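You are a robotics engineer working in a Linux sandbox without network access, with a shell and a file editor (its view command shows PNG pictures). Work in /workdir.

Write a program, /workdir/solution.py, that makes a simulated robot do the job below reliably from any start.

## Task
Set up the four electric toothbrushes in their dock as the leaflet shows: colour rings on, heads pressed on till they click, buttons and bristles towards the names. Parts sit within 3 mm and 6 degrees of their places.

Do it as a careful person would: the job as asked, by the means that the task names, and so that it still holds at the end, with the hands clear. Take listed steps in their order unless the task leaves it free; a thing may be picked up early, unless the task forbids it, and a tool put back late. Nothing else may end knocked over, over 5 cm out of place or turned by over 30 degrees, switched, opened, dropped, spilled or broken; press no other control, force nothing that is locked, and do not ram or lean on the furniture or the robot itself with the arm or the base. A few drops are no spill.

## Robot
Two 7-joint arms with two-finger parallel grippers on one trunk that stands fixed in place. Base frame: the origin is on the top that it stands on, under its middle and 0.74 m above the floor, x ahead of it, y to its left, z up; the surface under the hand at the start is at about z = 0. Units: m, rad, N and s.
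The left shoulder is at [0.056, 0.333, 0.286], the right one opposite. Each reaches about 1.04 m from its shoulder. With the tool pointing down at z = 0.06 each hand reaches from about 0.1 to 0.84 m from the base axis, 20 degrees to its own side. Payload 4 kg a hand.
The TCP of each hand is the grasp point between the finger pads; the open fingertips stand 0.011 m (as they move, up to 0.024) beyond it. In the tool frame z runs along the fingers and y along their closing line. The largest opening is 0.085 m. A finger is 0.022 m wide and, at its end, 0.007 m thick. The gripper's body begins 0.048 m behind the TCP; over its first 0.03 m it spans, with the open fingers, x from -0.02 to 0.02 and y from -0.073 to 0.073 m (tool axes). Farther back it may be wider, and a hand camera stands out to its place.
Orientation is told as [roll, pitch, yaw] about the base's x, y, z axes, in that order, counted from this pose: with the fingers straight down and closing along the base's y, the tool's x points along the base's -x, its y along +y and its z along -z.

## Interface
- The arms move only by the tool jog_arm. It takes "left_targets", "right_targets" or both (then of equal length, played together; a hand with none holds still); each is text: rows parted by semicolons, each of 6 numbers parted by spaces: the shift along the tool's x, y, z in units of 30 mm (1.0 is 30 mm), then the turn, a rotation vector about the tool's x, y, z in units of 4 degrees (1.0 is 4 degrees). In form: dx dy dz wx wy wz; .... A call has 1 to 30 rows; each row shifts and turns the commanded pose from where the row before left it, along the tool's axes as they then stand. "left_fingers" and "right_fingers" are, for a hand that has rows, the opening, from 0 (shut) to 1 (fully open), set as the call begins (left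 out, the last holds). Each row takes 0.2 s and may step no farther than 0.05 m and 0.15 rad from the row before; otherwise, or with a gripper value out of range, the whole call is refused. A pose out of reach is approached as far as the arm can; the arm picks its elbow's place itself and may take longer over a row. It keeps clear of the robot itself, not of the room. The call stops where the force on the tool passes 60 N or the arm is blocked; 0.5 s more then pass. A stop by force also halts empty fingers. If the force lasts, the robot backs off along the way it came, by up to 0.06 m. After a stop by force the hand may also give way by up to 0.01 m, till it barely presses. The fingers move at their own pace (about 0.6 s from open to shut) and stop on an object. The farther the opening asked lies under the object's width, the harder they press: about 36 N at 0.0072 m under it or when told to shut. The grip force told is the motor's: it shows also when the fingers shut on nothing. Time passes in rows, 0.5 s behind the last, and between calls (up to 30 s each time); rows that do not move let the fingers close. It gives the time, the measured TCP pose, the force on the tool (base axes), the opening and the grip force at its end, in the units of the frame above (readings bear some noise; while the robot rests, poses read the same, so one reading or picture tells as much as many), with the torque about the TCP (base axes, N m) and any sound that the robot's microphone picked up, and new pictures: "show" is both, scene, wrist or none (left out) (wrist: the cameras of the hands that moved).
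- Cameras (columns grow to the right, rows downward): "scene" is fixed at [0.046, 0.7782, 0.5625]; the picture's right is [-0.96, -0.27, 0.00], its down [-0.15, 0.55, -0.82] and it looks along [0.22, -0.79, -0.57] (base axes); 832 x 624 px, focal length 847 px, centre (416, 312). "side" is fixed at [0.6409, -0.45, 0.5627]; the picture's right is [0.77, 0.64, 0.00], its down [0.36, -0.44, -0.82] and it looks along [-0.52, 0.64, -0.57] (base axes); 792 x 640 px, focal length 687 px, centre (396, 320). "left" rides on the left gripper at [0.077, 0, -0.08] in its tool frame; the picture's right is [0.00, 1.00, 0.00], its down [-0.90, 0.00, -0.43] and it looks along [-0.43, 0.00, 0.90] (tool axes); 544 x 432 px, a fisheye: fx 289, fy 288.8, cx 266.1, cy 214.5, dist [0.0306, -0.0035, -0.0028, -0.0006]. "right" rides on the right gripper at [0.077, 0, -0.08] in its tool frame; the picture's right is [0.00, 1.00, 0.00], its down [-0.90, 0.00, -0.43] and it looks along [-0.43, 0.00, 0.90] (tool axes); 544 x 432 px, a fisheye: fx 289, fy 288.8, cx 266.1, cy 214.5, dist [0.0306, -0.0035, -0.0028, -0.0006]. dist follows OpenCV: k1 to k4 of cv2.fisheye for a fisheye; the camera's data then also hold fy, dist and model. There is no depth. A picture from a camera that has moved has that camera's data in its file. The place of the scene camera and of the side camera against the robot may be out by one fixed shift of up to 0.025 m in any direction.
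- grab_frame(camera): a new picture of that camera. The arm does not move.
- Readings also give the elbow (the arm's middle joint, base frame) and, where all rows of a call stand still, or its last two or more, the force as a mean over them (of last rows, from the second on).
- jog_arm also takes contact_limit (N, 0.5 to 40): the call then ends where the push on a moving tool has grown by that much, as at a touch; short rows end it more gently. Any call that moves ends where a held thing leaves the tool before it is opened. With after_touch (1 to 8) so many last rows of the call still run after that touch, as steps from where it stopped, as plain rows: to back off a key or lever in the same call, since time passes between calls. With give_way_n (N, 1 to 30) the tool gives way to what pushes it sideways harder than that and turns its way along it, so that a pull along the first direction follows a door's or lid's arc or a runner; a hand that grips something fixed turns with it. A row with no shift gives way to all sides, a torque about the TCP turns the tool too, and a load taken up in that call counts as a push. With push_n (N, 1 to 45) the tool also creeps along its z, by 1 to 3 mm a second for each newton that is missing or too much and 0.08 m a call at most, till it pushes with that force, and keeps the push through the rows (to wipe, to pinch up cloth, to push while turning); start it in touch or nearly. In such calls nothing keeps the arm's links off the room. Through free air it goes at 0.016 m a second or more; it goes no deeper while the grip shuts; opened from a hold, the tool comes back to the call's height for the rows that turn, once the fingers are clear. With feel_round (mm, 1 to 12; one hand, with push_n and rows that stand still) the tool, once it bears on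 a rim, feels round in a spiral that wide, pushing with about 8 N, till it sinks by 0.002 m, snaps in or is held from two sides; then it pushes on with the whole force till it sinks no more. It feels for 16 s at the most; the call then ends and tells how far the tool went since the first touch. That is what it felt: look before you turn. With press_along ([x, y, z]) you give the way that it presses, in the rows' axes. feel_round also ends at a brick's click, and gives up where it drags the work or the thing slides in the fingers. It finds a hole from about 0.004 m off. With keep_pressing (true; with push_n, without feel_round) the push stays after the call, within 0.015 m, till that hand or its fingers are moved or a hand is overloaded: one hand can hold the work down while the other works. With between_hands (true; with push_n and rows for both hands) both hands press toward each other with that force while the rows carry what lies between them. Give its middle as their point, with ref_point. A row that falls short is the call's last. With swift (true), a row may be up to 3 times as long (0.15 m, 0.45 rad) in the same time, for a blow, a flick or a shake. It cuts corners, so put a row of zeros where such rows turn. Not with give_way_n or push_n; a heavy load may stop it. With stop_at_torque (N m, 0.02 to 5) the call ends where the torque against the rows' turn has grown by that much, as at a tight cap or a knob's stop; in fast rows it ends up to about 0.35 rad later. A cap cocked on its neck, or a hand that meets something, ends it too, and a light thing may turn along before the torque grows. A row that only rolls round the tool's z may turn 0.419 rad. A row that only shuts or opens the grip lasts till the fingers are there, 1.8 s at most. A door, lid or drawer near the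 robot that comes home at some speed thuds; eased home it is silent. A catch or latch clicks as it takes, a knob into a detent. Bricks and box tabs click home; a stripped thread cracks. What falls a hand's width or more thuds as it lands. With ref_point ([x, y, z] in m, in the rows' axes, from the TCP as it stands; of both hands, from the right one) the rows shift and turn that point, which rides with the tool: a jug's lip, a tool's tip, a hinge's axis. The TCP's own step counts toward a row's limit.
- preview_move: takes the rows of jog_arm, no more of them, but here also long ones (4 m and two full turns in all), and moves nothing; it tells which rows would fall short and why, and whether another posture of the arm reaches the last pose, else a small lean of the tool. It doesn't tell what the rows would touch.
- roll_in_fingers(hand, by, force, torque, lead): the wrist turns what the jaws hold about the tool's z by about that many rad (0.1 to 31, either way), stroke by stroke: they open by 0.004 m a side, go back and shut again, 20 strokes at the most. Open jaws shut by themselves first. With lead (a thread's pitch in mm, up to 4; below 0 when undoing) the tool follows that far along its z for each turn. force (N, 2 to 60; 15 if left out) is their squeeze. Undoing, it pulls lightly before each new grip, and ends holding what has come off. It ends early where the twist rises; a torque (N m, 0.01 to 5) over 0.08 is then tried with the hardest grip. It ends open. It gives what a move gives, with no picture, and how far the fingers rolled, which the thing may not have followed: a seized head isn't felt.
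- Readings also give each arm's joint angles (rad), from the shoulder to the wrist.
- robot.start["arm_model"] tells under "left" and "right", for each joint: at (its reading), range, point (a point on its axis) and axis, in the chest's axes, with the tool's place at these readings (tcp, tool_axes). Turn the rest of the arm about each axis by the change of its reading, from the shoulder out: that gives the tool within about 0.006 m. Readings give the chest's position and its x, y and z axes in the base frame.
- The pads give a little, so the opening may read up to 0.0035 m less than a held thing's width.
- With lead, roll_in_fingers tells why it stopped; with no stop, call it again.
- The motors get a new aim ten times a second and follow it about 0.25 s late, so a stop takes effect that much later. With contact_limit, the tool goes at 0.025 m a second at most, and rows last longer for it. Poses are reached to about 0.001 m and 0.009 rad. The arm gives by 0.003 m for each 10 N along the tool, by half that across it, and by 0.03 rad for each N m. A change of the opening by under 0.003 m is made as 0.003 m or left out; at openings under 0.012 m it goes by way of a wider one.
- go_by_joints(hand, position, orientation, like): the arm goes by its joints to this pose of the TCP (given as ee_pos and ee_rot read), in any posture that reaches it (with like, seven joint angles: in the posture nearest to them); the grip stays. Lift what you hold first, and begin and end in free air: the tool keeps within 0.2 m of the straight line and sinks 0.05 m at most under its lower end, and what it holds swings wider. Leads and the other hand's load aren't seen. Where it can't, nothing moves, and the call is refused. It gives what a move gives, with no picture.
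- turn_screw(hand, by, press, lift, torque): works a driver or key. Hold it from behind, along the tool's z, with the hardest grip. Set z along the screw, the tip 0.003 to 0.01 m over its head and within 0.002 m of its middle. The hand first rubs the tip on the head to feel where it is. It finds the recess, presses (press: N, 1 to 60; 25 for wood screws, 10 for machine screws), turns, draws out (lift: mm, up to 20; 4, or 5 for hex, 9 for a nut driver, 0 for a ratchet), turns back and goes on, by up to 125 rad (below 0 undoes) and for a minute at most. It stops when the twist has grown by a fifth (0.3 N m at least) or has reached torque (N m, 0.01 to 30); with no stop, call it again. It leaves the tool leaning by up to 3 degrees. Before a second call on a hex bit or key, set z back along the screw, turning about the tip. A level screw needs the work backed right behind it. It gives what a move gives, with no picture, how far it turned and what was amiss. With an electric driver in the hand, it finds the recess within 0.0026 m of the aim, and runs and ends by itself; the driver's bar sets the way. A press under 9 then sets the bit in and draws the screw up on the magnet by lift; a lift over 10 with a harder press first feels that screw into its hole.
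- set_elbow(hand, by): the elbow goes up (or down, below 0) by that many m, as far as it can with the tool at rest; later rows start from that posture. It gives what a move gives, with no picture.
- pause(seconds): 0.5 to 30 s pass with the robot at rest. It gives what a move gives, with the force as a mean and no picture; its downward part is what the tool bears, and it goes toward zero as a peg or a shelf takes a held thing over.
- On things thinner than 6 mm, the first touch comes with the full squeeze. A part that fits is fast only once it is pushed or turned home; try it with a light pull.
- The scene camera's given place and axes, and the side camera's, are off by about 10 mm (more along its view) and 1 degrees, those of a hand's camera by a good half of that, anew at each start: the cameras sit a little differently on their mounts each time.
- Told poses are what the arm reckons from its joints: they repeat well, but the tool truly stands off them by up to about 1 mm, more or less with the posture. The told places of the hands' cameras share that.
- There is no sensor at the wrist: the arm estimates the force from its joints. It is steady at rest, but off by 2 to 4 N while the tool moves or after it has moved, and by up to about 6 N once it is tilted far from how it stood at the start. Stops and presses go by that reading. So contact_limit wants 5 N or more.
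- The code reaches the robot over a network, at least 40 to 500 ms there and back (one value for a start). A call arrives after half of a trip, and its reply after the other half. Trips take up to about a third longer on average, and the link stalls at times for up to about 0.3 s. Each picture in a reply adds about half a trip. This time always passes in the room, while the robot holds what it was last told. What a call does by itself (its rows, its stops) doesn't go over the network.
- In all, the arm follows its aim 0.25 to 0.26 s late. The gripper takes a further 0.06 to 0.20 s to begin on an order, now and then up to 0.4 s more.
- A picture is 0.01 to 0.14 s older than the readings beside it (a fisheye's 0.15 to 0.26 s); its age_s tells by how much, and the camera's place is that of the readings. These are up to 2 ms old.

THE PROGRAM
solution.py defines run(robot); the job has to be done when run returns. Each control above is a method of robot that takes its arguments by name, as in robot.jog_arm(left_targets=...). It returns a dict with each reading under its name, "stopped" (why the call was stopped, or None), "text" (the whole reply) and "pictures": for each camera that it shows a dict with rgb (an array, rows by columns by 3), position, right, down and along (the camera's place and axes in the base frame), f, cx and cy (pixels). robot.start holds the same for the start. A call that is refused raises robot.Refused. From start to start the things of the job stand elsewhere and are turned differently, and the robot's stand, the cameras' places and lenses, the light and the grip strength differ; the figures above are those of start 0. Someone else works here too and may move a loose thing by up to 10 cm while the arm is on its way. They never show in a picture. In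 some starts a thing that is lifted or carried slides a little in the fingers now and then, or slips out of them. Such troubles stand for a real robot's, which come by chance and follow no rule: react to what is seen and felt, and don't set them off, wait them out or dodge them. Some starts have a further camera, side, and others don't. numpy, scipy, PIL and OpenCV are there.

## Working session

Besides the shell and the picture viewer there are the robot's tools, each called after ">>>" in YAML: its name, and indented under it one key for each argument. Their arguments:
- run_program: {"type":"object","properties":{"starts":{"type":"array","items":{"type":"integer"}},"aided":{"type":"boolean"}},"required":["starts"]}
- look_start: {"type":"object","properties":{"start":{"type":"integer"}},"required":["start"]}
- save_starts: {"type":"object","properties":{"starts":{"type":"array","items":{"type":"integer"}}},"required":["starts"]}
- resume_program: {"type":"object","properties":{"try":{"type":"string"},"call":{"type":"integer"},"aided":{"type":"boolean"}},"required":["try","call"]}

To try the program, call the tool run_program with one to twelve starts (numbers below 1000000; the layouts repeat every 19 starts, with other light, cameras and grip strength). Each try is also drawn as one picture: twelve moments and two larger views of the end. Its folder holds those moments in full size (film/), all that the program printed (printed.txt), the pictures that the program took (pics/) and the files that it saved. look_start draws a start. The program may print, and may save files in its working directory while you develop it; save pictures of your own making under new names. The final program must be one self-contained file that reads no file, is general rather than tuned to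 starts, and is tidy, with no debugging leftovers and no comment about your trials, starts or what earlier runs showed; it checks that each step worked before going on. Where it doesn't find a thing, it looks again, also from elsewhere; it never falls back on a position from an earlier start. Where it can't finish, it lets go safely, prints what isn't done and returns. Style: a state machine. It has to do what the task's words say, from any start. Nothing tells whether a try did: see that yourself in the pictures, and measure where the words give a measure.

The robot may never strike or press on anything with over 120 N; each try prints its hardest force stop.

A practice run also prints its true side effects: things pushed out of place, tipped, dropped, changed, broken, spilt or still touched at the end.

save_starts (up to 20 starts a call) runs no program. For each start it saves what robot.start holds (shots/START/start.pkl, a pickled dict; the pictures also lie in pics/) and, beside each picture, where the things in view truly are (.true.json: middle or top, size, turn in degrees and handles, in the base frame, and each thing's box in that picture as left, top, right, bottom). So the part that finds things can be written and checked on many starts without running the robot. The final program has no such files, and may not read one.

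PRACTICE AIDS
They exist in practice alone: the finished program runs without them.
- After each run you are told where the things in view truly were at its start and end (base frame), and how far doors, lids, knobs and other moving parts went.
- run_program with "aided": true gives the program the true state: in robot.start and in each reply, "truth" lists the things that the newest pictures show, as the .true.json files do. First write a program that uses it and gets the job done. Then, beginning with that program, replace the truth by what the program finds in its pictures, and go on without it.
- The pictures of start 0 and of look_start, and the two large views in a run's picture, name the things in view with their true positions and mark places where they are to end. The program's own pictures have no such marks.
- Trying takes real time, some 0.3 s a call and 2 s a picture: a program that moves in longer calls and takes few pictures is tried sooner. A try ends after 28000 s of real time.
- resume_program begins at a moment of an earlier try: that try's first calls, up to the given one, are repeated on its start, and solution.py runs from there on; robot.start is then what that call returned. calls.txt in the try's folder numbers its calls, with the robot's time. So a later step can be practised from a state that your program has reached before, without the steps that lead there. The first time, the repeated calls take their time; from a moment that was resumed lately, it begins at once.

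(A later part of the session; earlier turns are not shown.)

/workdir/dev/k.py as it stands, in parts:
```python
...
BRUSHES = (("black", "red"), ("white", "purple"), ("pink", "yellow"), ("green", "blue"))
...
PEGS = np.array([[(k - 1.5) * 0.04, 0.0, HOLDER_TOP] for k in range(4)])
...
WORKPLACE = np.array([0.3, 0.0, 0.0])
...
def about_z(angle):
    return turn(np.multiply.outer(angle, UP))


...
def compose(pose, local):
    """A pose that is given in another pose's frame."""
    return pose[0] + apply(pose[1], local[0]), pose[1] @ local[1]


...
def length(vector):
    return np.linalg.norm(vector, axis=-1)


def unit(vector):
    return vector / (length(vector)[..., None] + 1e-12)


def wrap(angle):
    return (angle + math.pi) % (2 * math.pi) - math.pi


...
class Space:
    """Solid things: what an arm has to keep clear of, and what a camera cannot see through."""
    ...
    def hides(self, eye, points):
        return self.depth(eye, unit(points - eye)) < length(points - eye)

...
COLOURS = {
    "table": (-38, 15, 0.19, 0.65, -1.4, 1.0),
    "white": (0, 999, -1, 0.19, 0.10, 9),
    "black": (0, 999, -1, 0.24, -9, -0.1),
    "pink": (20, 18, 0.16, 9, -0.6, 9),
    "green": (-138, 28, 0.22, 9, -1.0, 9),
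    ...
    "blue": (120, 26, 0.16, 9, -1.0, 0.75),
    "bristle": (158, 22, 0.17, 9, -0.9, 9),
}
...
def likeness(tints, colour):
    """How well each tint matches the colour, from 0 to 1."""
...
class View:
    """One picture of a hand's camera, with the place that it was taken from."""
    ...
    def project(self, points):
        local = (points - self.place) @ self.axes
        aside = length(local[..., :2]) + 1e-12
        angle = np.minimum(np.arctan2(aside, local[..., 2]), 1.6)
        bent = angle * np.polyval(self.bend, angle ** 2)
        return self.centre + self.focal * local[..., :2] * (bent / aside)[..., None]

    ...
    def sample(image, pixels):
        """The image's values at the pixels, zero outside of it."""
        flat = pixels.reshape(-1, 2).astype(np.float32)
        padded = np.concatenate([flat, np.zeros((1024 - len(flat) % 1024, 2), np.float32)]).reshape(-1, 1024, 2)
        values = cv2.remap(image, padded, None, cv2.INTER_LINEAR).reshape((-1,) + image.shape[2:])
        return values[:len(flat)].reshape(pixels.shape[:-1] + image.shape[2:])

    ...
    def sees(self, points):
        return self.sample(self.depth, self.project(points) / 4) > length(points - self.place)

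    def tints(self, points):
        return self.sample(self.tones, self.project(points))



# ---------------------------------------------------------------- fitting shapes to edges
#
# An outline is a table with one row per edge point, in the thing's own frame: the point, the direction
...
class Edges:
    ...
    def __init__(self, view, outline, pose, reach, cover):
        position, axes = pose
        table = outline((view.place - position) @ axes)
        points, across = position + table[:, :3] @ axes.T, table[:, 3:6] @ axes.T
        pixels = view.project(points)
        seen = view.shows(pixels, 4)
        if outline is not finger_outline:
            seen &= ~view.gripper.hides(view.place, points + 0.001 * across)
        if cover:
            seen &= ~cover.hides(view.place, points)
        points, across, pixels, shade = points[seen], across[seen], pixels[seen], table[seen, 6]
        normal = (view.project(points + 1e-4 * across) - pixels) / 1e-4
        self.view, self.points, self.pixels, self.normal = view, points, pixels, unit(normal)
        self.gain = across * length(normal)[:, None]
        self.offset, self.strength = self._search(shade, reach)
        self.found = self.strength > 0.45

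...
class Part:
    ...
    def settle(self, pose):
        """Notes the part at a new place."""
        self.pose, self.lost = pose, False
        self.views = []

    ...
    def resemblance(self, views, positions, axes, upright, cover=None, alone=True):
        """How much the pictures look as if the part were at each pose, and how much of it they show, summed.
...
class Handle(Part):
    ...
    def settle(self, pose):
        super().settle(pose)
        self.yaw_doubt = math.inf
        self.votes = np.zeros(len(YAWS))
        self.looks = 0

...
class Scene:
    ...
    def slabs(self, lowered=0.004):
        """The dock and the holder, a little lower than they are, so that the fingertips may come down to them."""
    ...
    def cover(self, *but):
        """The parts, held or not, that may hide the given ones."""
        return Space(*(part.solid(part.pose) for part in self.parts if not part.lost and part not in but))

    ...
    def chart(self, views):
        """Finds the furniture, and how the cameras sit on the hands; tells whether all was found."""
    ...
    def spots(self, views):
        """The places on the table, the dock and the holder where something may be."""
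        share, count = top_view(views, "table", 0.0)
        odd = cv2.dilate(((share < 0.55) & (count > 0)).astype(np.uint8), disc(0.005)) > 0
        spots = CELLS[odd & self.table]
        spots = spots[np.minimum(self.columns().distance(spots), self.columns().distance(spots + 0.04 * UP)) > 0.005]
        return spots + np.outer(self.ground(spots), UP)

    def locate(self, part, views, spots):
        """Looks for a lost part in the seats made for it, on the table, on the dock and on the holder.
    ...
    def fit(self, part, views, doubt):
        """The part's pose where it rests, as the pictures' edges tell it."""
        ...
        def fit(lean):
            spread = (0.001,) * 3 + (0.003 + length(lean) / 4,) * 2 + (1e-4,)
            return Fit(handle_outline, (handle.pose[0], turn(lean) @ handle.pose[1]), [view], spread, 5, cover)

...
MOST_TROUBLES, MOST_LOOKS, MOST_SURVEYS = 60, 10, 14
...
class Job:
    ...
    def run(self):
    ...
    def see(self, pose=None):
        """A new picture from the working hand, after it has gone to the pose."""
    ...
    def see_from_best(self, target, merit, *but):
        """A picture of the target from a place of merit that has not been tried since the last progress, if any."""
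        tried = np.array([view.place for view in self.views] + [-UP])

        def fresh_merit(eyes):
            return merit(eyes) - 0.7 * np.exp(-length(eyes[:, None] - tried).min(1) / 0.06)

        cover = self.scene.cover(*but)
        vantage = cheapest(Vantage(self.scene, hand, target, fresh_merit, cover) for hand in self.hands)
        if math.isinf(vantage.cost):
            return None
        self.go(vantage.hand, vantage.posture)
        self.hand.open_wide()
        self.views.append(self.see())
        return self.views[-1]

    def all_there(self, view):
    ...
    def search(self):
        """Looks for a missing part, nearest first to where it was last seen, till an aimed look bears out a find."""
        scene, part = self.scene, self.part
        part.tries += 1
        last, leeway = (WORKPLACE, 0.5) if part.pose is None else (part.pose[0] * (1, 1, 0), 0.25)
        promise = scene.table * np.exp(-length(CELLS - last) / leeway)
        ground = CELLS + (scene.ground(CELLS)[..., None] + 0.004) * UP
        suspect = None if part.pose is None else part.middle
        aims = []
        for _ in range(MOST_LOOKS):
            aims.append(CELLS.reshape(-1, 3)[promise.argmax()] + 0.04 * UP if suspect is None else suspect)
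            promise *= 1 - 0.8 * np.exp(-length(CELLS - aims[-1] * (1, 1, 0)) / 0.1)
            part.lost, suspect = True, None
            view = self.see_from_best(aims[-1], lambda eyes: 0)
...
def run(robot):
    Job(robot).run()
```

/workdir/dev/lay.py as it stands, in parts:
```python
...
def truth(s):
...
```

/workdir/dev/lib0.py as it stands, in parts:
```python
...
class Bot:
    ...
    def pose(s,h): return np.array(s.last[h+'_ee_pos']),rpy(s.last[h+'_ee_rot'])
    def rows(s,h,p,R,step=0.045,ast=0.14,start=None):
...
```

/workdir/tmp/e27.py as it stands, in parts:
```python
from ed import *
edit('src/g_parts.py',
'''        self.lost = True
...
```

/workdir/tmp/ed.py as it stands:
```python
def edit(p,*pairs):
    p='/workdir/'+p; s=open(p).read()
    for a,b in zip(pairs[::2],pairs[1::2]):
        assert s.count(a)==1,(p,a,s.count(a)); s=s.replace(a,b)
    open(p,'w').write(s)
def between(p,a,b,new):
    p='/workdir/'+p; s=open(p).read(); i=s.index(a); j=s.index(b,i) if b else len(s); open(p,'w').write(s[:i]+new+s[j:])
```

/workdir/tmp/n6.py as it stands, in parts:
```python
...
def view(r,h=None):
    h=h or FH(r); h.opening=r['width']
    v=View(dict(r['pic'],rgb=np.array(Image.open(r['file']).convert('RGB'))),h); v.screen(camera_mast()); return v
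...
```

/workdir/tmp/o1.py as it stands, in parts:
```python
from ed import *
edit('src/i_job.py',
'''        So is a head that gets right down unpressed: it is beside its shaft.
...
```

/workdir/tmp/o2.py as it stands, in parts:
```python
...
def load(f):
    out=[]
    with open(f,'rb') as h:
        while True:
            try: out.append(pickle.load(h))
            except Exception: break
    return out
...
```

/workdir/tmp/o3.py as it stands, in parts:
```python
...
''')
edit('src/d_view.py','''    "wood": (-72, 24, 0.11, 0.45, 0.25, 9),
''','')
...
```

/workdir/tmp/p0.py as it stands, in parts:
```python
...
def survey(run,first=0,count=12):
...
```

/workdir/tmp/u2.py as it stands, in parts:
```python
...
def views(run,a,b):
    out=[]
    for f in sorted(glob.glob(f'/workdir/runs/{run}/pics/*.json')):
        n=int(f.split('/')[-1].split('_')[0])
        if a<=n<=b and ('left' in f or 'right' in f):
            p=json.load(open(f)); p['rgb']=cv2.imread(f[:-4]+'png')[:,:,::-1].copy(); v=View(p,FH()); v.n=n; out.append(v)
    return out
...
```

View /workdir/tmp/v1.png

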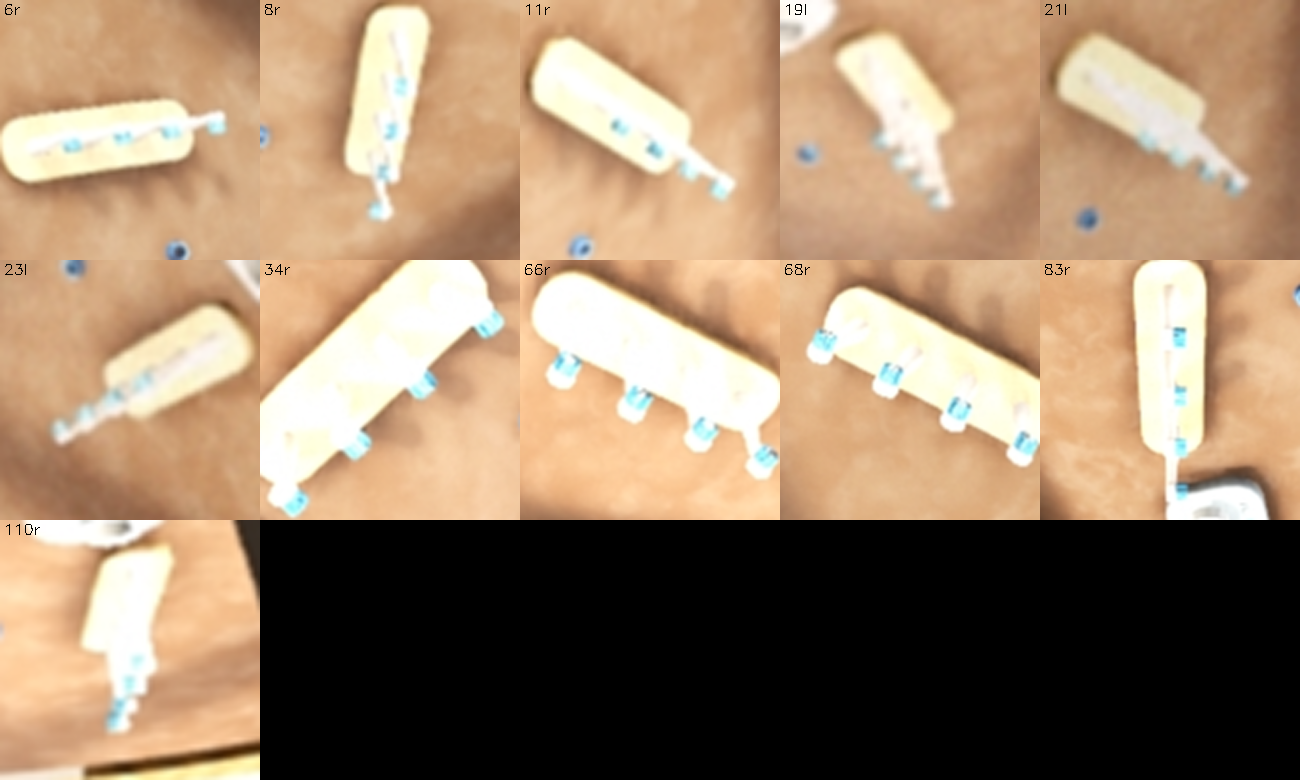

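```bash
cd /workdir/tmp; cat > p5.py <<'EOF'
from p0 import *
from multiprocessing import Pool
def blown(fit,lim=0.85):
    o=[]
    for e in fit.edges:
        st=np.arange(-1.5,1.6,0.5); c=e.view.sample(e.view.light,e.pixels[:,None]+e.normal[:,None]*st[:,None])
        o.append(c.mean(-1).min(1)>lim if len(c) else np.zeros(0,bool))
    return np.concatenate(o)
def one(run):
    sc,V=survey(run)
    if not sc.chart(V): return run+' NOCHART'
    p=sc.parts[8]; o=run[4:]
    for peg in compose(sc.holder,(PEGS,np.eye(3)))[0]:
        r=[]
        for ax in sc.holder[1]@about_z([0,math.pi]):
            t,s=p.resemblance(V,peg[None],ax,True,alone=False); r.append(((t/(s+0.15*len(V)+0.1))[0],ax))
        c,ax=max(r,key=lambda x:x[0]); p.settle((peg,ax)); f=sc.fit(p,V,0.006); p.lost=True
        b=blown(f)&~f.agrees
        o+=f' | c{c:.2f}/{min(x[0] for x in r):.2f} s{f.support:.2f} b{b.mean():.2f}'
    return o
runs=[os.path.basename(d) for d in sorted(glob.glob('/workdir/runs/0*')) if os.path.basename(d)[:3] in('040','045')]
with Pool(os.cpu_count()) as P:
    for o in P.imap(one,runs): print(o,flush=True)
EOF
export OPENBLAS_NUM_THREADS=1; time python p5.py
```

```text
start133 | c0.73/0.00 s0.76 b0.01 | c0.76/0.00 s0.74 b0.01 | c0.75/0.00 s0.77 b0.02 | c0.83/0.00 s0.73 b0.02
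start134 | c0.60/0.00 s0.70 b0.06 | c0.65/0.00 s0.66 b0.05 | c0.61/0.00 s0.69 b0.05 | c0.64/0.00 s0.69 b0.07
start135 | c0.28/0.00 s0.75 b0.00 | c0.26/0.00 s0.67 b0.00 | c0.27/0.00 s0.70 b0.00 | c0.25/0.00 s0.77 b0.00
start136 | c0.77/0.00 s0.73 b0.00 | c0.81/0.00 s0.75 b0.00 | c0.76/0.00 s0.77 b0.00 | c0.80/0.00 s0.79 b0.00
start137 | c0.48/0.00 s0.73 b0.02 | c0.29/0.00 s0.65 b0.05 | c0.50/0.00 s0.67 b0.04 | c0.67/0.00 s0.71 b0.02
start138 | c0.80/0.00 s0.74 b0.01 | c0.79/0.00 s0.71 b0.00 | c0.72/0.00 s0.77 b0.00 | c0.81/0.00 s0.73 b0.00
start139 | c0.31/0.00 s0.78 b0.00 | c0.38/0.00 s0.71 b0.00 | c0.38/0.00 s0.72 b0.00 | c0.42/0.00 s0.76 b0.00
start140 | c0.78/0.00 s0.75 b0.00 | c0.78/0.00 s0.69 b0.00 | c0.76/0.00 s0.73 b0.00 | c0.80/0.00 s0.74 b0.00
start141 | c0.25/0.00 s0.70 b0.02 | c0.24/0.00 s0.69 b0.03 | c0.21/0.00 s0.67 b0.01 | c0.21/0.00 s0.69 b0.01
start142 | c0.59/0.00 s0.78 b0.00 | c0.67/0.00 s0.75 b0.01 | c0.61/0.00 s0.75 b0.01 | c0.62/0.00 s0.81 b0.02
start143 | c0.83/0.00 s0.80 b0.00 | c0.80/0.00 s0.78 b0.00 | c0.77/0.00 s0.81 b0.00 | c0.73/0.00 s0.82 b0.00
start144 | c0.75/0.00 s0.66 b0.04 | c0.73/0.00 s0.68 b0.03 | c0.76/0.00 s0.69 b0.03 | c0.78/0.00 s0.73 b0.03
start145 | c0.44/0.00 s0.73 b0.00 | c0.42/0.00 s0.79 b0.01 | c0.38/0.00 s0.77 b0.01 | c0.39/0.00 s0.77 b0.02
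start146 | c0.71/0.00 s0.73 b0.00 | c0.77/0.00 s0.72 b0.01 | c0.72/0.00 s0.74 b0.01 | c0.79/0.00 s0.73 b0.01
start147 | c0.09/0.00 s0.74 b0.04 | c0.00/0.00 s0.57 b0.07 | c0.00/0.00 s0.56 b0.08 | c0.08/0.00 s0.74 b0.02
start148 | c0.75/0.00 s0.78 b0.05 | c0.80/0.00 s0.74 b0.03 | c0.73/0.00 s0.77 b0.01 | c0.74/0.00 s0.80 b0.01
start149 | c0.79/0.00 s0.69 b0.00 | c0.79/0.00 s0.75 b0.00 | c0.78/0.00 s0.77 b0.00 | c0.75/0.00 s0.81 b0.00
start150 | c0.34/0.00 s0.76 b0.00 | c0.41/0.00 s0.74 b0.00 | c0.47/0.00 s0.76 b0.00 | c0.48/0.00 s0.80 b0.00
start151 | c0.35/0.00 s0.80 b0.00 | c0.46/0.00 s0.73 b0.00 | c0.49/0.00 s0.76 b0.00 | c0.46/0.00 s0.83 b0.00
start152 | c0.69/0.00 s0.71 b0.11 | c0.61/0.00 s0.68 b0.13 | c0.67/0.00 s0.68 b0.13 | c0.60/0.00 s0.59 b0.18
start153 | c0.73/0.00 s0.65 b0.00 | c0.72/0.00 s0.66 b0.00 | c0.74/0.00 s0.70 b0.00 | c0.78/0.00 s0.73 b0.00
start154 | c0.12/0.00 s0.70 b0.09 | c0.09/0.00 s0.55 b0.17 | c0.09/0.00 s0.55 b0.22 | c0.06/0.00 s0.55 b0.24
start155 | c0.75/0.00 s0.78 b0.01 | c0.72/0.00 s0.77 b0.01 | c0.69/0.00 s0.77 b0.01 | c0.80/0.00 s0.79 b0.01
start156 | c0.72/0.00 s0.74 b0.00 | c0.65/0.00 s0.75 b0.00 | c0.80/0.00 s0.74 b0.00 | c0.79/0.00 s0.74 b0.00
real	2m8.183s
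user	3m59.168s
sys	0m1.298s
```

```bash
cd /workdir/tmp; cat > p6.py <<'EOF'
from p0 import *
from multiprocessing import Pool
def one(run):
    sc,V=survey(run)
    if not sc.chart(V): return None
    p=sc.parts[8]; out=[]
    col,tab=p.probes
    for peg in compose(sc.holder,(PEGS,np.eye(3)))[0]:
        fs=[]
        for ax in sc.holder[1]@about_z([0,math.pi]):
            p.settle((peg,ax)); fs.append(sc.fit(p,V,0.006)); p.lost=True
        f=max(fs,key=lambda f:f.strength); pose=f.pose
        for v in V:
            pts=pose[0]+tab[:,:3]@pose[1].T; pr=pts+tab[:,3:4]*unit(np.cross(pts-v.place,pose[1][:,2]))
            if v.sees(pr).all(): out.append((length(v.place-pts[0]),v.tints(pr),v.sample(v.rgb,v.project(pr)),v.hand.side,fs[0].strength/fs[1].strength))
    return run,out
runs=[os.path.basename(d) for d in sorted(glob.glob('/workdir/runs/0*')) if os.path.basename(d)[:3] in('040','045')]
with Pool(os.cpu_count()) as P: D=P.map(one,runs)
pickle.dump(D,open('p6.pkl','wb'))
for run,out in D:
    T=np.array([o[1] for o in out]); b=T[:,:2].reshape(-1,3); w=T[:,2:4].reshape(-1,3); s=T[:,4:6].reshape(-1,3)
    q=lambda x:' '.join(f'{a:.2f}' for a in np.percentile(x,[20,50,80]))
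    print(run[4:],len(out),f'd{np.median([o[0] for o in out]):.2f}','hue',np.percentile(np.degrees(np.arctan2(b[:,1],b[:,0]))%360,[20,50,80]).round(),'sat',q(np.hypot(b[:,0],b[:,1])),'L',q(b[:,2]),'like',round(float(likeness(b,'bristle').mean()),2),'| disc sat',q(np.hypot(w[:,0],w[:,1])),round(float(likeness(w,'white').mean()),2),round(float(likeness(s,'white').mean()),2),'ratio',round(out[0][4],2))
EOF
export OPENBLAS_NUM_THREADS=1; time python p6.py
```

```text
start133 38 d0.46 hue [160. 163. 165.] sat 0.24 0.30 0.36 L 0.38 0.47 0.56 like 0.97 | disc sat 0.02 0.04 0.05 1.0 0.96 ratio 0.77
start134 43 d0.47 hue [163. 165. 170.] sat 0.17 0.22 0.27 L 0.29 0.35 0.41 like 0.76 | disc sat 0.03 0.04 0.05 1.0 0.98 ratio 0.74
start135 30 d0.70 hue [150. 158. 164.] sat 0.09 0.18 0.27 L 0.56 0.74 0.94 like 0.56 | disc sat 0.03 0.05 0.08 1.0 1.0 ratio 0.9
start136 44 d0.50 hue [157. 160. 163.] sat 0.26 0.35 0.47 L 0.52 0.62 0.71 like 0.95 | disc sat 0.02 0.04 0.08 0.99 0.93 ratio 0.82
start137 40 d0.49 hue [163. 167. 172.] sat 0.13 0.20 0.24 L 0.55 0.62 0.70 like 0.62 | disc sat 0.02 0.04 0.05 1.0 0.96 ratio 0.8
start138 38 d0.45 hue [159. 162. 165.] sat 0.25 0.35 0.43 L 0.64 0.78 0.86 like 0.97 | disc sat 0.02 0.04 0.06 1.0 0.93 ratio 0.83
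start139 30 d0.66 hue [150. 155. 160.] sat 0.11 0.22 0.33 L 0.57 0.69 0.92 like 0.59 | disc sat 0.02 0.04 0.06 1.0 1.0 ratio 0.93
start140 44 d0.47 hue [156. 161. 164.] sat 0.25 0.33 0.42 L 0.45 0.57 0.71 like 0.93 | disc sat 0.02 0.04 0.07 1.0 0.95 ratio 0.77
start141 31 d0.60 hue [154. 161. 171.] sat 0.16 0.21 0.27 L 0.35 0.50 0.85 like 0.72 | disc sat 0.01 0.03 0.06 1.0 0.94 ratio 0.91
start142 33 d0.51 hue [163. 166. 169.] sat 0.18 0.26 0.32 L 0.46 0.57 0.65 like 0.79 | disc sat 0.02 0.04 0.08 1.0 0.98 ratio 0.86
start143 44 d0.47 hue [157. 159. 163.] sat 0.24 0.34 0.45 L 0.39 0.49 0.63 like 0.98 | disc sat 0.04 0.05 0.07 1.0 0.9 ratio 0.78
start144 42 d0.50 hue [161. 164. 168.] sat 0.21 0.26 0.31 L 0.51 0.60 0.68 like 0.92 | disc sat 0.02 0.03 0.06 1.0 1.0 ratio 0.77
start145 30 d0.63 hue [155. 161. 172.] sat 0.03 0.18 0.36 L 0.59 0.99 1.35 like 0.51 | disc sat 0.01 0.03 0.04 1.0 1.0 ratio 0.92
start146 33 d0.51 hue [156. 160. 162.] sat 0.23 0.33 0.40 L 0.79 0.91 1.04 like 0.97 | disc sat 0.02 0.04 0.06 1.0 1.0 ratio 0.84
start147 22 d0.76 hue [155. 163. 171.] sat 0.11 0.14 0.25 L 0.68 0.84 1.02 like 0.39 | disc sat 0.03 0.04 0.06 1.0 0.95 ratio 0.91
start148 43 d0.49 hue [159. 163. 167.] sat 0.23 0.30 0.43 L 0.41 0.51 0.59 like 0.93 | disc sat 0.03 0.04 0.06 1.0 0.95 ratio 0.76
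start149 44 d0.48 hue [158. 162. 165.] sat 0.26 0.36 0.44 L 0.33 0.45 0.55 like 0.95 | disc sat 0.03 0.05 0.09 1.0 0.93 ratio 0.8
start150 32 d0.62 hue [158. 163. 165.] sat 0.12 0.23 0.34 L 0.60 0.73 0.86 like 0.67 | disc sat 0.03 0.06 0.07 1.0 0.98 ratio 0.86
start151 28 d0.64 hue [148. 154. 160.] sat 0.19 0.25 0.34 L 0.46 0.59 0.66 like 0.83 | disc sat 0.03 0.05 0.10 1.0 0.99 ratio 0.86
start152 41 d0.45 hue [163. 168. 177.] sat 0.19 0.27 0.34 L 0.43 0.55 0.65 like 0.79 | disc sat 0.01 0.03 0.04 1.0 0.94 ratio 0.75
start153 43 d0.49 hue [152. 155. 158.] sat 0.27 0.36 0.46 L 0.45 0.59 0.71 like 0.98 | disc sat 0.01 0.05 0.09 0.98 0.96 ratio 0.76
start154 27 d0.70 hue [167. 174. 180.] sat 0.07 0.12 0.22 L 0.68 0.79 0.97 like 0.34 | disc sat 0.02 0.03 0.06 1.0 1.0 ratio 0.84
start155 41 d0.49 hue [159. 161. 164.] sat 0.23 0.30 0.40 L 0.46 0.56 0.64 like 0.9 | disc sat 0.02 0.04 0.06 1.0 0.97 ratio 0.8
start156 40 d0.48 hue [157. 160. 163.] sat 0.25 0.32 0.47 L 0.60 0.68 0.80 like 0.96 | disc sat 0.02 0.04 0.07 1.0 0.84 ratio 0.84
real	2m13.643s
user	4m9.888s
sys	0m0.906s
```

```bash
cd /workdir/tmp; cat ../dev/lay.py; cat > p7.py <<'EOF'
from p0 import *
from multiprocessing import Pool
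from lay import truth
def true_parts(run):
    T=truth(int(run.split('start')[1])%19); T=T if isinstance(T,list) else list(T.values()); out={}
    for i,(h,r) in enumerate(b[:2] for b in BRUSHES):
        for j,nm in((i,h+' toothbrush handle'),(4+i,r+' brush ring')):
            t=[t for t in T if t['name']==nm]
            if t: out[j]=np.array([*t[0]['centre'][:2],0.0])
    return out
def one(run):
    sc,V=survey(run)
    if not sc.chart(V): return run,None
    out={}
    for j,pos in true_parts(run).items():
        p=sc.parts[j]; p.settle((pos,np.eye(3)))
    for j,pos in true_parts(run).items():
        p=sc.parts[j]; f=sc.fit(p,V,0.004); col,tab=p.probes; tab=tab[tab[:,4]>0.9]; rows=[]; cov=Space(sc.cover(p),sc.slabs(0.001))
        for v in V:
            pts=f.pose[0]+tab[:,:3]
            if v.sees(pts).all() and not cov.hides(v.place,pts).any(): rows.append((length(v.place-pos),v.tints(pts)))
        out[j]=(length(f.pose[0]-pos),f.support,rows)
    return run,out
if __name__=='__main__':
    runs=[os.path.basename(d) for d in sorted(glob.glob('/workdir/runs/0*')) if os.path.basename(d)[:3] in('030','033','034','040','045')]
    print(len(true_parts(runs[0])))
    with Pool(os.cpu_count()) as P: D=P.map(one,runs,1)
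    pickle.dump(D,open('p7.pkl','wb'))
EOF
export OPENBLAS_NUM_THREADS=1; time python p7.py
```

```text
import json,glob,pickle,numpy as np
def truth(s):
    T={}; heads=[]
    for f in sorted(glob.glob(f'/workdir/shots/{s}/pics/*.true.json')):
        th=json.load(open(f))['things']
        for t in th:
            if t['name']=='fresh brush head':
                if not any(np.linalg.norm(np.array(h['centre'])-t['centre'])<0.005 for h in heads): heads.append(t)
            else: T[t['name']]=t
    T['heads']=heads
    return T
def start(s): return pickle.load(open(f'/workdir/shots/{s}/start.pkl','rb'))Traceback (most recent call last):
  File "/workdir/tmp/p7.py", line 26, in <module>
    print(len(true_parts(runs[0])))
              ~~~~~~~~~~^^^^^^^^^
  File "/workdir/tmp/p7.py", line 8, in true_parts
    t=[t for t in T if t['name']==nm]
                       ~^^^^^^^^
TypeError: list indices must be integers or slices, not str

real	0m0.443s
user	0m0.388s
sys	0m0.047s
```

```bash
cd /workdir/tmp; sed -i "s/T=T if isinstance(T,list) else list(T.values())/T=[t for n,t in T.items() if n!='heads']/" p7.py; export OPENBLAS_NUM_THREADS=1; time python p7.py; cat > p8.py <<'EOF'
from p0 import *
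D=pickle.load(open('p7.pkl','rb')); cols=[b[0] for b in BRUSHES]+[b[1] for b in BRUSHES]
print('nochart',[r for r,o in D if o is None])
for j,c in enumerate(cols):
    rows=[]
    for run,o in D:
        if not o or j not in o or not o[j][2]: continue
        e,s,R_=o[j]; T=np.concatenate([t for d,t in R_]); 
        hue=np.degrees(wrap(np.arctan2(T[:,1],T[:,0])-math.radians(COLOURS[c][0])))+COLOURS[c][0]
        rows.append((float(likeness(T,c).mean()),run[9:],e*1000,s,len(R_),np.percentile(hue,[20,50,80]).round(),np.percentile(np.hypot(T[:,0],T[:,1]),[20,50,80]).round(2),np.percentile(T[:,2],[20,50,80]).round(2)))
    rows.sort(key=lambda r:r[0]); print(c,COLOURS[c],'median like',round(rows[len(rows)//2][0],2),'min support',round(min(r[3] for r in rows),2),'medians: hue',np.percentile([r[5][1] for r in rows],[0,50,100]),'sat',np.percentile([r[6][1] for r in rows],[0,50,100]).round(2),'L',np.percentile([r[7][1] for r in rows],[0,50,100]).round(2))
    for r in rows[:4]: print(f'   {r[1]} like {r[0]:.2f} err {r[2]:.0f} sup {r[3]:.2f} n{r[4]} hue',r[5],'sat',r[6],'L',r[7])
EOF
python p8.py
```

```text
8
nochart []
black (0, 999, -1, 0.24, -9, -0.1) median like 0.58 min support 0.67 medians: hue [-33.  34. 109.] sat [0.06 0.11 0.26] L [-1.49 -0.92 -0.4 ]
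   132 like 0.28 err 1 sup 0.79 n9 hue [-12. 107. 123.] sat [0.19 0.26 0.31] L [-1.27 -0.7  -0.42]
   126 like 0.41 err 2 sup 0.69 n9 hue [-23.  78. 113.] sat [0.03 0.07 0.34] L [-1.35 -0.92  0.04]
   122 like 0.43 err 1 sup 0.79 n4 hue [-27.  41.  92.] sat [0.1  0.13 0.34] L [-0.94 -0.67 -0.16]
   85 like 0.45 err 1 sup 0.78 n9 hue [-21.  20.  50.] sat [0.07 0.13 0.35] L [-0.93 -0.79 -0.32]
white (0, 999, -1, 0.19, 0.1, 9) median like 0.97 min support 0.63 medians: hue [-72.  -47.5 101. ] sat [0.01 0.04 0.08] L [0.42 0.8  1.1 ]
   129 like 0.70 err 1 sup 0.81 n9 hue [-42. -35. -21.] sat [0.03 0.06 0.17] L [0.03 0.42 0.51]
   83 like 0.75 err 1 sup 0.75 n7 hue [-74. -39. -19.] sat [0.02 0.04 0.19] L [-0.05  0.42  0.5 ]
   152 like 0.81 err 1 sup 0.77 n6 hue [-65. -54. -46.] sat [0.03 0.08 0.16] L [0.29 0.56 0.7 ]
   123 like 0.86 err 2 sup 0.67 n11 hue [-64. -45. -38.] sat [0.01 0.06 0.13] L [0.26 0.43 0.54]
pink (20, 18, 0.16, 9, -0.6, 9) median like 0.84 min support 0.56 medians: hue [14. 20. 32.] sat [0.08 0.36 0.61] L [0.14 0.55 1.09]
   141 like 0.24 err 1 sup 0.56 n10 hue [18. 30. 42.] sat [0.   0.08 0.24] L [0.52 0.7  0.98]
   147 like 0.32 err 0 sup 0.66 n10 hue [11. 17. 24.] sat [0.   0.1  0.25] L [0.83 0.97 1.07]
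   86 like 0.36 err 1 sup 0.66 n9 hue [ 8. 22. 52.] sat [0.05 0.09 0.42] L [0.44 0.76 0.84]
   122 like 0.38 err 2 sup 0.77 n10 hue [23. 31. 49.] sat [0.07 0.11 0.26] L [0.75 0.98 1.1 ]
green (-138, 28, 0.22, 9, -1.0, 9) median like 0.86 min support 0.6 medians: hue [-148. -138. -125.] sat [0.29 0.6  0.77] L [-0.21  0.3   0.98]
   86 like 0.60 err 1 sup 0.75 n5 hue [-145. -136. -125.] sat [0.12 0.29 0.45] L [0.36 0.72 0.84]
   152 like 0.69 err 1 sup 0.85 n8 hue [-134. -130. -122.] sat [0.44 0.71 0.79] L [-0.92 -0.21  0.06]
   123 like 0.72 err 1 sup 0.70 n11 hue [-136. -125. -112.] sat [0.15 0.38 0.56] L [-0.11  0.29  0.4 ]
   141 like 0.73 err 2 sup 0.60 n9 hue [-143. -138. -128.] sat [0.14 0.37 0.56] L [0.33 0.61 0.85]
red (-10, 14, 0.48, 9, -1.4, 0.7) median like 0.96 min support 0.58 medians: hue [-19. -13.  -8.] sat [0.57 0.7  0.87] L [-0.59 -0.16  0.19]
   139 like 0.67 err 2 sup 0.63 n6 hue [-18. -15. -10.] sat [0.24 0.72 0.97] L [-0.56 -0.27  0.29]
   82 like 0.69 err 2 sup 0.64 n6 hue [-20. -14.  -7.] sat [0.24 0.72 0.91] L [-0.42 -0.12  0.44]
   120 like 0.71 err 3 sup 0.68 n6 hue [-19. -14.  -8.] sat [0.26 0.75 0.98] L [-0.61 -0.35  0.14]
   86 like 0.80 err 2 sup 0.62 n8 hue [-16. -14. -12.] sat [0.48 0.57 0.65] L [-0.1   0.01  0.13]
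purple (50, 20, 0.24, 9, -1.0, 0.9) median like 0.93 min support 0.57 medians: hue [30. 46. 58.] sat [0.32 0.4  0.52] L [-0.21  0.08  0.72]
   137 like 0.52 err 1 sup 0.64 n11 hue [16. 30. 43.] sat [0.33 0.38 0.43] L [-0.36 -0.21 -0.07]
   123 like 0.56 err 1 sup 0.63 n11 hue [21. 33. 39.] sat [0.31 0.36 0.43] L [-0.21 -0.01  0.11]
   129 like 0.56 err 1 sup 0.72 n12 hue [21. 32. 38.] sat [0.27 0.32 0.38] L [-0.32 -0.08  0.06]
   83 like 0.63 err 0 sup 0.67 n10 hue [26. 33. 41.] sat [0.3  0.34 0.4 ] L [-0.07  0.05  0.15]
yellow (-77, 17, 0.36, 9, -0.9, 1.0) median like 0.98 min support 0.53 medians: hue [-82. -77. -70.] sat [0.39 0.54 0.7 ] L [-0.08  0.3   0.85]
   154 like 0.57 err 2 sup 0.66 n5 hue [-82. -73. -70.] sat [0.31 0.39 0.51] L [0.41 0.63 0.71]
   137 like 0.59 err 2 sup 0.66 n6 hue [-80. -77. -73.] sat [0.3  0.39 0.48] L [0.26 0.34 0.41]
   83 like 0.63 err 2 sup 0.63 n10 hue [-76. -70. -62.] sat [0.33 0.39 0.5 ] L [0.07 0.18 0.25]
   145 like 0.69 err 2 sup 0.66 n11 hue [-80. -77. -74.] sat [0.41 0.46 0.59] L [0.68 0.85 1.02]
blue (120, 26, 0.16, 9, -1.0, 0.75) median like 0.77 min support 0.64 medians: hue [ 90. 114. 132.] sat [0.11 0.24 0.42] L [-0.51  0.06  0.55]
   83 like 0.17 err 1 sup 0.67 n11 hue [ 53. 105. 129.] sat [0.05 0.11 0.17] L [-0.14 -0.01  0.14]
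   141 like 0.22 err 5 sup 0.71 n4 hue [114. 132. 147.] sat [0.08 0.13 0.18] L [0.34 0.53 0.94]
   134 like 0.28 err 1 sup 0.64 n10 hue [ 69. 103. 116.] sat [0.07 0.12 0.18] L [-0.03  0.05  0.13]
   123 like 0.32 err 4 sup 0.77 n9 hue [ 64.  90. 112.] sat [0.14 0.18 0.23] L [-0.44 -0.18 -0.01]
real	5m2.374s
user	9m27.421s
sys	0m1.757s
```

```bash
cd /workdir/tmp; cat > o4.py <<'EOF'
from ed import *
edit('src/d_view.py','"bristle": (158, 22, 0.17, 9, -0.9, 9),','"bristle": (162, 26, 0.12, 9, -0.9, 9),',
'''        return self.sample(self.tones, self.project(points))
''','''        return self.sample(self.tones, self.project(points))

    def bleached(self, points):
        """Whether glare leaves no colour at each point."""
        return self.sample(self.light, self.project(points)).min(-1) > 0.85
''')
edit('src/g_parts.py','''            if cover:
                seen &= ~cover''','''            seen &= (colours == "white") | ~view.bleached(probes)
            if cover:
                seen &= ~cover''')
edit('src/i_job.py','''        last, leeway = (WORKPLACE, 0.5) if part.pose is None else (part.pose[0] * (1, 1, 0), 0.25)
''','''        home = scene.holder[0] if isinstance(part, Head) else WORKPLACE
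        last, leeway = (home, 0.5) if part.pose is None else (part.pose[0] * (1, 1, 0), 0.25)
''','''        self.views.append(self.see())
        return self.views[-1]
''','''        self.views = self.views[1 - MOST_LOOKS:] + [self.see()]
        return self.views[-1]
''')
EOF
python o4.py; cd ..; cat src/*.py > dev/k.py; cd tmp; cat > p9.py <<'EOF'
from p7 import *
def one(run):
    sc,V=survey(run)
    if not sc.chart(V): return run+' NOCHART'
    T=true_parts(run); pegs=compose(sc.holder,(PEGS,np.eye(3)))[0]; spots=sc.spots(V); o=run[4:]; bl=View.bleached; br=COLOURS['bristle']
    for old in (True,False):
        View.bleached=(lambda s,p:np.zeros(p.shape[:-1],bool)) if old else bl
        COLOURS['bristle']=(158, 22, 0.17, 9, -0.9, 9) if old else br
        sc.parts=[kind(slot) for kind in (Handle, Ring, Head) for slot in range(4)]
        o+='\n   '
        for j,p in enumerate(sc.parts):
            s=sc.locate(p,V,spots)
            bad=not p.lost and (length(p.pose[0]-T[j]) if j<8 else length(p.pose[0]-pegs).min())>0.008
            o+=f' {s:.2f}'+('L' if p.lost else 'X' if bad else ' ')
    return o
runs=[os.path.basename(d) for d in sorted(glob.glob('/workdir/runs/0*')) if os.path.basename(d)[:3] in sys.argv[1:]]
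with Pool(os.cpu_count()) as P:
    for o in P.imap(one,runs): print(o,flush=True)
EOF
export OPENBLAS_NUM_THREADS=1; time python p9.py 040 045
```

```text
start133
    0.33  0.59  0.59  0.59  0.47  0.58  0.53  0.43  0.61  0.58  0.57  0.56 
    0.33  0.59  0.59  0.59  0.47  0.58  0.53  0.43  0.61  0.60  0.59  0.59 
start134
    0.37  0.64  0.52  0.59  0.55  0.38  0.52  0.16  0.44  0.43  0.42  0.42 
    0.37  0.64  0.52  0.59  0.55  0.38  0.52  0.16  0.56  0.55  0.52  0.50 
start135
    0.37  0.62  0.55  0.62  0.57  0.53  0.42  0.44  0.21  0.20  0.19  0.18 
    0.37  0.62  0.55  0.62  0.57  0.53  0.42  0.44  0.37  0.33  0.29  0.28 
start136
    0.35  0.66  0.66  0.63  0.56  0.59  0.55  0.55  0.63  0.62  0.61  0.59 
    0.35  0.66  0.66  0.63  0.56  0.59  0.55  0.55  0.65  0.65  0.65  0.63 
start137
    0.28  0.60  0.62  0.61  0.42  0.30  0.48  0.44  0.48  0.35  0.34  0.20 
    0.28  0.60  0.62  0.61  0.42  0.30  0.48  0.44  0.57  0.48  0.48  0.35 
start138
    0.35  0.59  0.58  0.59  0.49  0.57  0.51  0.49  0.59  0.59  0.56  0.55 
    0.35  0.59  0.58  0.59  0.49  0.57  0.51  0.49  0.62  0.60  0.59  0.57 
start139
    0.33  0.65  0.63  0.70  0.32  0.55  0.52  0.55  0.32  0.28  0.27  0.25 
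    0.33  0.65  0.63  0.70  0.32  0.55  0.52  0.55  0.38  0.37  0.36  0.35 
start140
    0.32  0.59  0.50  0.60  0.57  0.52  0.42  0.44  0.59  0.58  0.58  0.55 
    0.32  0.59  0.50  0.60  0.57  0.52  0.42  0.44  0.62  0.61  0.63  0.57 
start141
    0.31  0.49  0.19  0.39  0.47  0.42  0.39  0.11L 0.19  0.17  0.18  0.17 
    0.32  0.49  0.27  0.43  0.47  0.42  0.39  0.11L 0.34  0.32  0.24  0.24 
start142
    0.38  0.61  0.44  0.64  0.50  0.56  0.53  0.41  0.50  0.50  0.46  0.46 
    0.38  0.61  0.44  0.64  0.50  0.56  0.53  0.41  0.64  0.62  0.59  0.55 
start143
    0.43  0.61  0.64  0.58  0.53  0.57  0.48  0.56  0.66  0.63  0.64  0.60 
    0.43  0.61  0.64  0.58  0.53  0.57  0.48  0.56  0.68  0.67  0.68  0.67 
start144
    0.50  0.63  0.57  0.56  0.49  0.46  0.43  0.36  0.57  0.53  0.50  0.50 
    0.50  0.63  0.57  0.56  0.49  0.46  0.43  0.36  0.59  0.56  0.57  0.55 
start145
    0.36  0.61  0.52  0.66  0.53  0.50  0.47  0.51  0.33  0.33  0.30  0.29 
    0.36  0.61  0.51  0.66  0.53  0.50  0.47  0.51  0.42  0.39  0.37  0.36 
start146
    0.43  0.66  0.64  0.57  0.54  0.55  0.51  0.54  0.58  0.55  0.52  0.51 
    0.43  0.66  0.64  0.57  0.54  0.55  0.51  0.54  0.59  0.55  0.54  0.51 
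start147
    0.44  0.63  0.24  0.55  0.53  0.36  0.49  0.51  0.15  0.09L 0.09L 0.09L
    0.44  0.63  0.33  0.55  0.53  0.36  0.49  0.51  0.20  0.20  0.14  0.12 
Still running in the background as job /tmp/bash_jobs.1000/8dedf669f623 (pid 9143).
```

```bash
tail -28 /tmp/bash_jobs.1000/8dedf669f623/stdout; cat /tmp/bash_jobs.1000/8dedf669f623/stderr
```

```text
    0.44  0.63  0.33  0.55  0.53  0.36  0.49  0.51  0.20  0.20  0.14  0.12 
start148
    0.36  0.59  0.65  0.66  0.50  0.53  0.56  0.51  0.59  0.62  0.59  0.58 
    0.36  0.59  0.65  0.66  0.50  0.53  0.56  0.51  0.67  0.66  0.63  0.62 
start149
    0.45  0.61  0.57  0.55  0.51  0.60  0.50  0.54  0.60  0.60  0.59  0.55 
    0.45  0.61  0.57  0.55  0.51  0.60  0.50  0.54  0.66  0.63  0.63  0.57 
start150
    0.29  0.62  0.52  0.59  0.57  0.60  0.47  0.47  0.39  0.35  0.31  0.27 
    0.29  0.62  0.52  0.59  0.57  0.60  0.47  0.47  0.44  0.43  0.39  0.39 
start151
    0.36  0.69  0.66  0.68  0.61  0.56  0.45  0.54  0.38  0.38  0.35  0.30 
    0.36  0.69  0.66  0.68  0.61  0.56  0.45  0.54  0.49  0.48  0.45  0.42 
start152
    0.27  0.49  0.36  0.52  0.44  0.47  0.47  0.31  0.49  0.45  0.41  0.36 
    0.28  0.49  0.44  0.52  0.45  0.47  0.47  0.31  0.55  0.51  0.51  0.45 
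start153
    0.39  0.64  0.67  0.60  0.53  0.56  0.47  0.56  0.57  0.52  0.50  0.48 
    0.39  0.64  0.67  0.60  0.53  0.56  0.47  0.56  0.58  0.56  0.55  0.52 
start154
    0.31  0.65  0.58  0.65  0.55  0.50  0.38  0.32  0.08L 0.08L 0.08L 0.08L
    0.31  0.65  0.58  0.65  0.55  0.50  0.38  0.32  0.16  0.15  0.15  0.15 
start155
    0.37  0.66  0.55  0.59  0.56  0.51  0.58  0.56  0.63  0.59  0.57  0.54 
    0.38  0.66  0.56  0.59  0.56  0.51  0.58  0.56  0.66  0.64  0.62  0.60 
start156
    0.42  0.65  0.65  0.66  0.52  0.62  0.54  0.60  0.59  0.58  0.53  0.51 
    0.42  0.65  0.65  0.66  0.52  0.62  0.54  0.60  0.61  0.61  0.55  0.54 

real	14m39.969s
user	27m16.332s
sys	0m0.845s
```

>>> save_starts:
  starts: [1000,1001,1002,1003,1004,1005,1006,1007,1008,1009,1010,1011,1012,1013,1014,1015,1016,1017,1018,1019]

```text
shots/1000: start.pkl, pics/000_scene.true.json, pics/000_right.true.json, pics/000_left.true.json, pics/000_side.true.json
shots/1001: start.pkl, pics/000_scene.true.json, pics/000_right.true.json, pics/000_left.true.json, pics/000_side.true.json
shots/1002: start.pkl, pics/000_scene.true.json, pics/000_right.true.json, pics/000_left.true.json, pics/000_side.true.json
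shots/1003: start.pkl, pics/000_scene.true.json, pics/000_right.true.json, pics/000_left.true.json, pics/000_side.true.json
shots/1004: start.pkl, pics/000_scene.true.json, pics/000_right.true.json, pics/000_left.true.json, pics/000_side.true.json
shots/1005: start.pkl, pics/000_scene.true.json, pics/000_right.true.json, pics/000_left.true.json, pics/000_side.true.json
shots/1006: start.pkl, pics/000_scene.true.json, pics/000_right.true.json, pics/000_left.true.json, pics/000_side.true.json
shots/1007: start.pkl, pics/000_scene.true.json, pics/000_right.true.json, pics/000_left.true.json, pics/000_side.true.json
shots/1008: start.pkl, pics/000_scene.true.json, pics/000_right.true.json, pics/000_left.true.json, pics/000_side.true.json
shots/1009: start.pkl, pics/000_scene.true.json, pics/000_right.true.json, pics/000_left.true.json, pics/000_side.true.json
shots/1010: start.pkl, pics/000_scene.true.json, pics/000_right.true.json, pics/000_left.true.json, pics/000_side.true.json
shots/1011: start.pkl, pics/000_scene.true.json, pics/000_right.true.json, pics/000_left.true.json, pics/000_side.true.json
shots/1012: start.pkl, pics/000_scene.true.json, pics/000_right.true.json, pics/000_left.true.json, pics/000_side.true.json
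shots/1013: start.pkl, pics/000_scene.true.json, pics/000_right.true.json, pics/000_left.true.json, pics/000_side.true.json
shots/1014: start.pkl, pics/000_scene.true.json, pics/000_right.true.json, pics/000_left.true.json, pics/000_side.true.json
shots/1015: start.pkl, pics/000_scene.true.json, pics/000_right.true.json, pics/000_left.true.json, pics/000_side.true.json
shots/1016: start.pkl, pics/000_scene.true.json, pics/000_right.true.json, pics/000_left.true.json, pics/000_side.true.json
shots/1017: start.pkl, pics/000_scene.true.json, pics/000_right.true.json, pics/000_left.true.json, pics/000_side.true.json
shots/1018: start.pkl, pics/000_scene.true.json, pics/000_right.true.json, pics/000_left.true.json, pics/000_side.true.json
shots/1019: start.pkl, pics/000_scene.true.json, pics/000_right.true.json, pics/000_left.true.json, pics/000_side.true.json
```

```bash
df -h /workdir | tail -1; du -sh /workdir/shots/1000; ls /workdir/shots/1000/pics
```

```text
/dev/vda        252G  6.5G   75G   8% /
6.7M	/workdir/shots/1000
000_left.json
000_left.png
000_left.true.json
000_right.json
000_right.png
000_right.true.json
000_scene.json
000_scene.png
000_scene.true.json
000_side.json
000_side.png
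000_side.true.json
```

>>> save_starts:
  starts: [1020,1021,1022,1023,1024,1025,1026,1027,1028,1029,1030,1031,1032,1033,1034,1035,1036,1037,1038,1039]

```text
shots/1020: start.pkl, pics/000_scene.true.json, pics/000_right.true.json, pics/000_left.true.json, pics/000_side.true.json
shots/1021: start.pkl, pics/000_scene.true.json, pics/000_right.true.json, pics/000_left.true.json, pics/000_side.true.json
shots/1022: start.pkl, pics/000_scene.true.json, pics/000_right.true.json, pics/000_left.true.json, pics/000_side.true.json
shots/1023: start.pkl, pics/000_scene.true.json, pics/000_right.true.json, pics/000_left.true.json, pics/000_side.true.json
shots/1024: start.pkl, pics/000_scene.true.json, pics/000_right.true.json, pics/000_left.true.json, pics/000_side.true.json
shots/1025: start.pkl, pics/000_scene.true.json, pics/000_right.true.json, pics/000_left.true.json, pics/000_side.true.json
shots/1026: start.pkl, pics/000_scene.true.json, pics/000_right.true.json, pics/000_left.true.json, pics/000_side.true.json
shots/1027: start.pkl, pics/000_scene.true.json, pics/000_right.true.json, pics/000_left.true.json, pics/000_side.true.json
shots/1028: start.pkl, pics/000_scene.true.json, pics/000_right.true.json, pics/000_left.true.json, pics/000_side.true.json
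shots/1029: start.pkl, pics/000_scene.true.json, pics/000_right.true.json, pics/000_left.true.json, pics/000_side.true.json
shots/1030: start.pkl, pics/000_scene.true.json, pics/000_right.true.json, pics/000_left.true.json, pics/000_side.true.json
shots/1031: start.pkl, pics/000_scene.true.json, pics/000_right.true.json, pics/000_left.true.json, pics/000_side.true.json
shots/1032: start.pkl, pics/000_scene.true.json, pics/000_right.true.json, pics/000_left.true.json, pics/000_side.true.json
shots/1033: start.pkl, pics/000_scene.true.json, pics/000_right.true.json, pics/000_left.true.json, pics/000_side.true.json
shots/1034: start.pkl, pics/000_scene.true.json, pics/000_right.true.json, pics/000_left.true.json, pics/000_side.true.json
shots/1035: start.pkl, pics/000_scene.true.json, pics/000_right.true.json, pics/000_left.true.json, pics/000_side.true.json
shots/1036: start.pkl, pics/000_scene.true.json, pics/000_right.true.json, pics/000_left.true.json, pics/000_side.true.json
shots/1037: start.pkl, pics/000_scene.true.json, pics/000_right.true.json, pics/000_left.true.json, pics/000_side.true.json
shots/1038: start.pkl, pics/000_scene.true.json, pics/000_right.true.json, pics/000_left.true.json, pics/000_side.true.json
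shots/1039: start.pkl, pics/000_scene.true.json, pics/000_right.true.json, pics/000_left.true.json, pics/000_side.true.json
```

>>> save_starts:
  starts: [1040,1041,1042,1043,1044,1045,1046,1047,1048,1049,1050,1051,1052,1053,1054,1055,1056,1057,1058,1059]

```text
shots/1040: start.pkl, pics/000_scene.true.json, pics/000_right.true.json, pics/000_left.true.json, pics/000_side.true.json
shots/1041: start.pkl, pics/000_scene.true.json, pics/000_right.true.json, pics/000_left.true.json, pics/000_side.true.json
shots/1042: start.pkl, pics/000_scene.true.json, pics/000_right.true.json, pics/000_left.true.json, pics/000_side.true.json
shots/1043: start.pkl, pics/000_scene.true.json, pics/000_right.true.json, pics/000_left.true.json, pics/000_side.true.json
shots/1044: start.pkl, pics/000_scene.true.json, pics/000_right.true.json, pics/000_left.true.json, pics/000_side.true.json
shots/1045: start.pkl, pics/000_scene.true.json, pics/000_right.true.json, pics/000_left.true.json, pics/000_side.true.json
shots/1046: start.pkl, pics/000_scene.true.json, pics/000_right.true.json, pics/000_left.true.json, pics/000_side.true.json
shots/1047: start.pkl, pics/000_scene.true.json, pics/000_right.true.json, pics/000_left.true.json, pics/000_side.true.json
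shots/1048: start.pkl, pics/000_scene.true.json, pics/000_right.true.json, pics/000_left.true.json, pics/000_side.true.json
shots/1049: start.pkl, pics/000_scene.true.json, pics/000_right.true.json, pics/000_left.true.json, pics/000_side.true.json
shots/1050: start.pkl, pics/000_scene.true.json, pics/000_right.true.json, pics/000_left.true.json, pics/000_side.true.json
shots/1051: start.pkl, pics/000_scene.true.json, pics/000_right.true.json, pics/000_left.true.json, pics/000_side.true.json
shots/1052: start.pkl, pics/000_scene.true.json, pics/000_right.true.json, pics/000_left.true.json, pics/000_side.true.json
shots/1053: start.pkl, pics/000_scene.true.json, pics/000_right.true.json, pics/000_left.true.json, pics/000_side.true.json
shots/1054: start.pkl, pics/000_scene.true.json, pics/000_right.true.json, pics/000_left.true.json, pics/000_side.true.json
shots/1055: start.pkl, pics/000_scene.true.json, pics/000_right.true.json, pics/000_left.true.json, pics/000_side.true.json
shots/1056: start.pkl, pics/000_scene.true.json, pics/000_right.true.json, pics/000_left.true.json, pics/000_side.true.json
shots/1057: start.pkl, pics/000_scene.true.json, pics/000_right.true.json, pics/000_left.true.json, pics/000_side.true.json
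shots/1058: start.pkl, pics/000_scene.true.json, pics/000_right.true.json, pics/000_left.true.json, pics/000_side.true.json
shots/1059: start.pkl, pics/000_scene.true.json, pics/000_right.true.json, pics/000_left.true.json, pics/000_side.true.json
```

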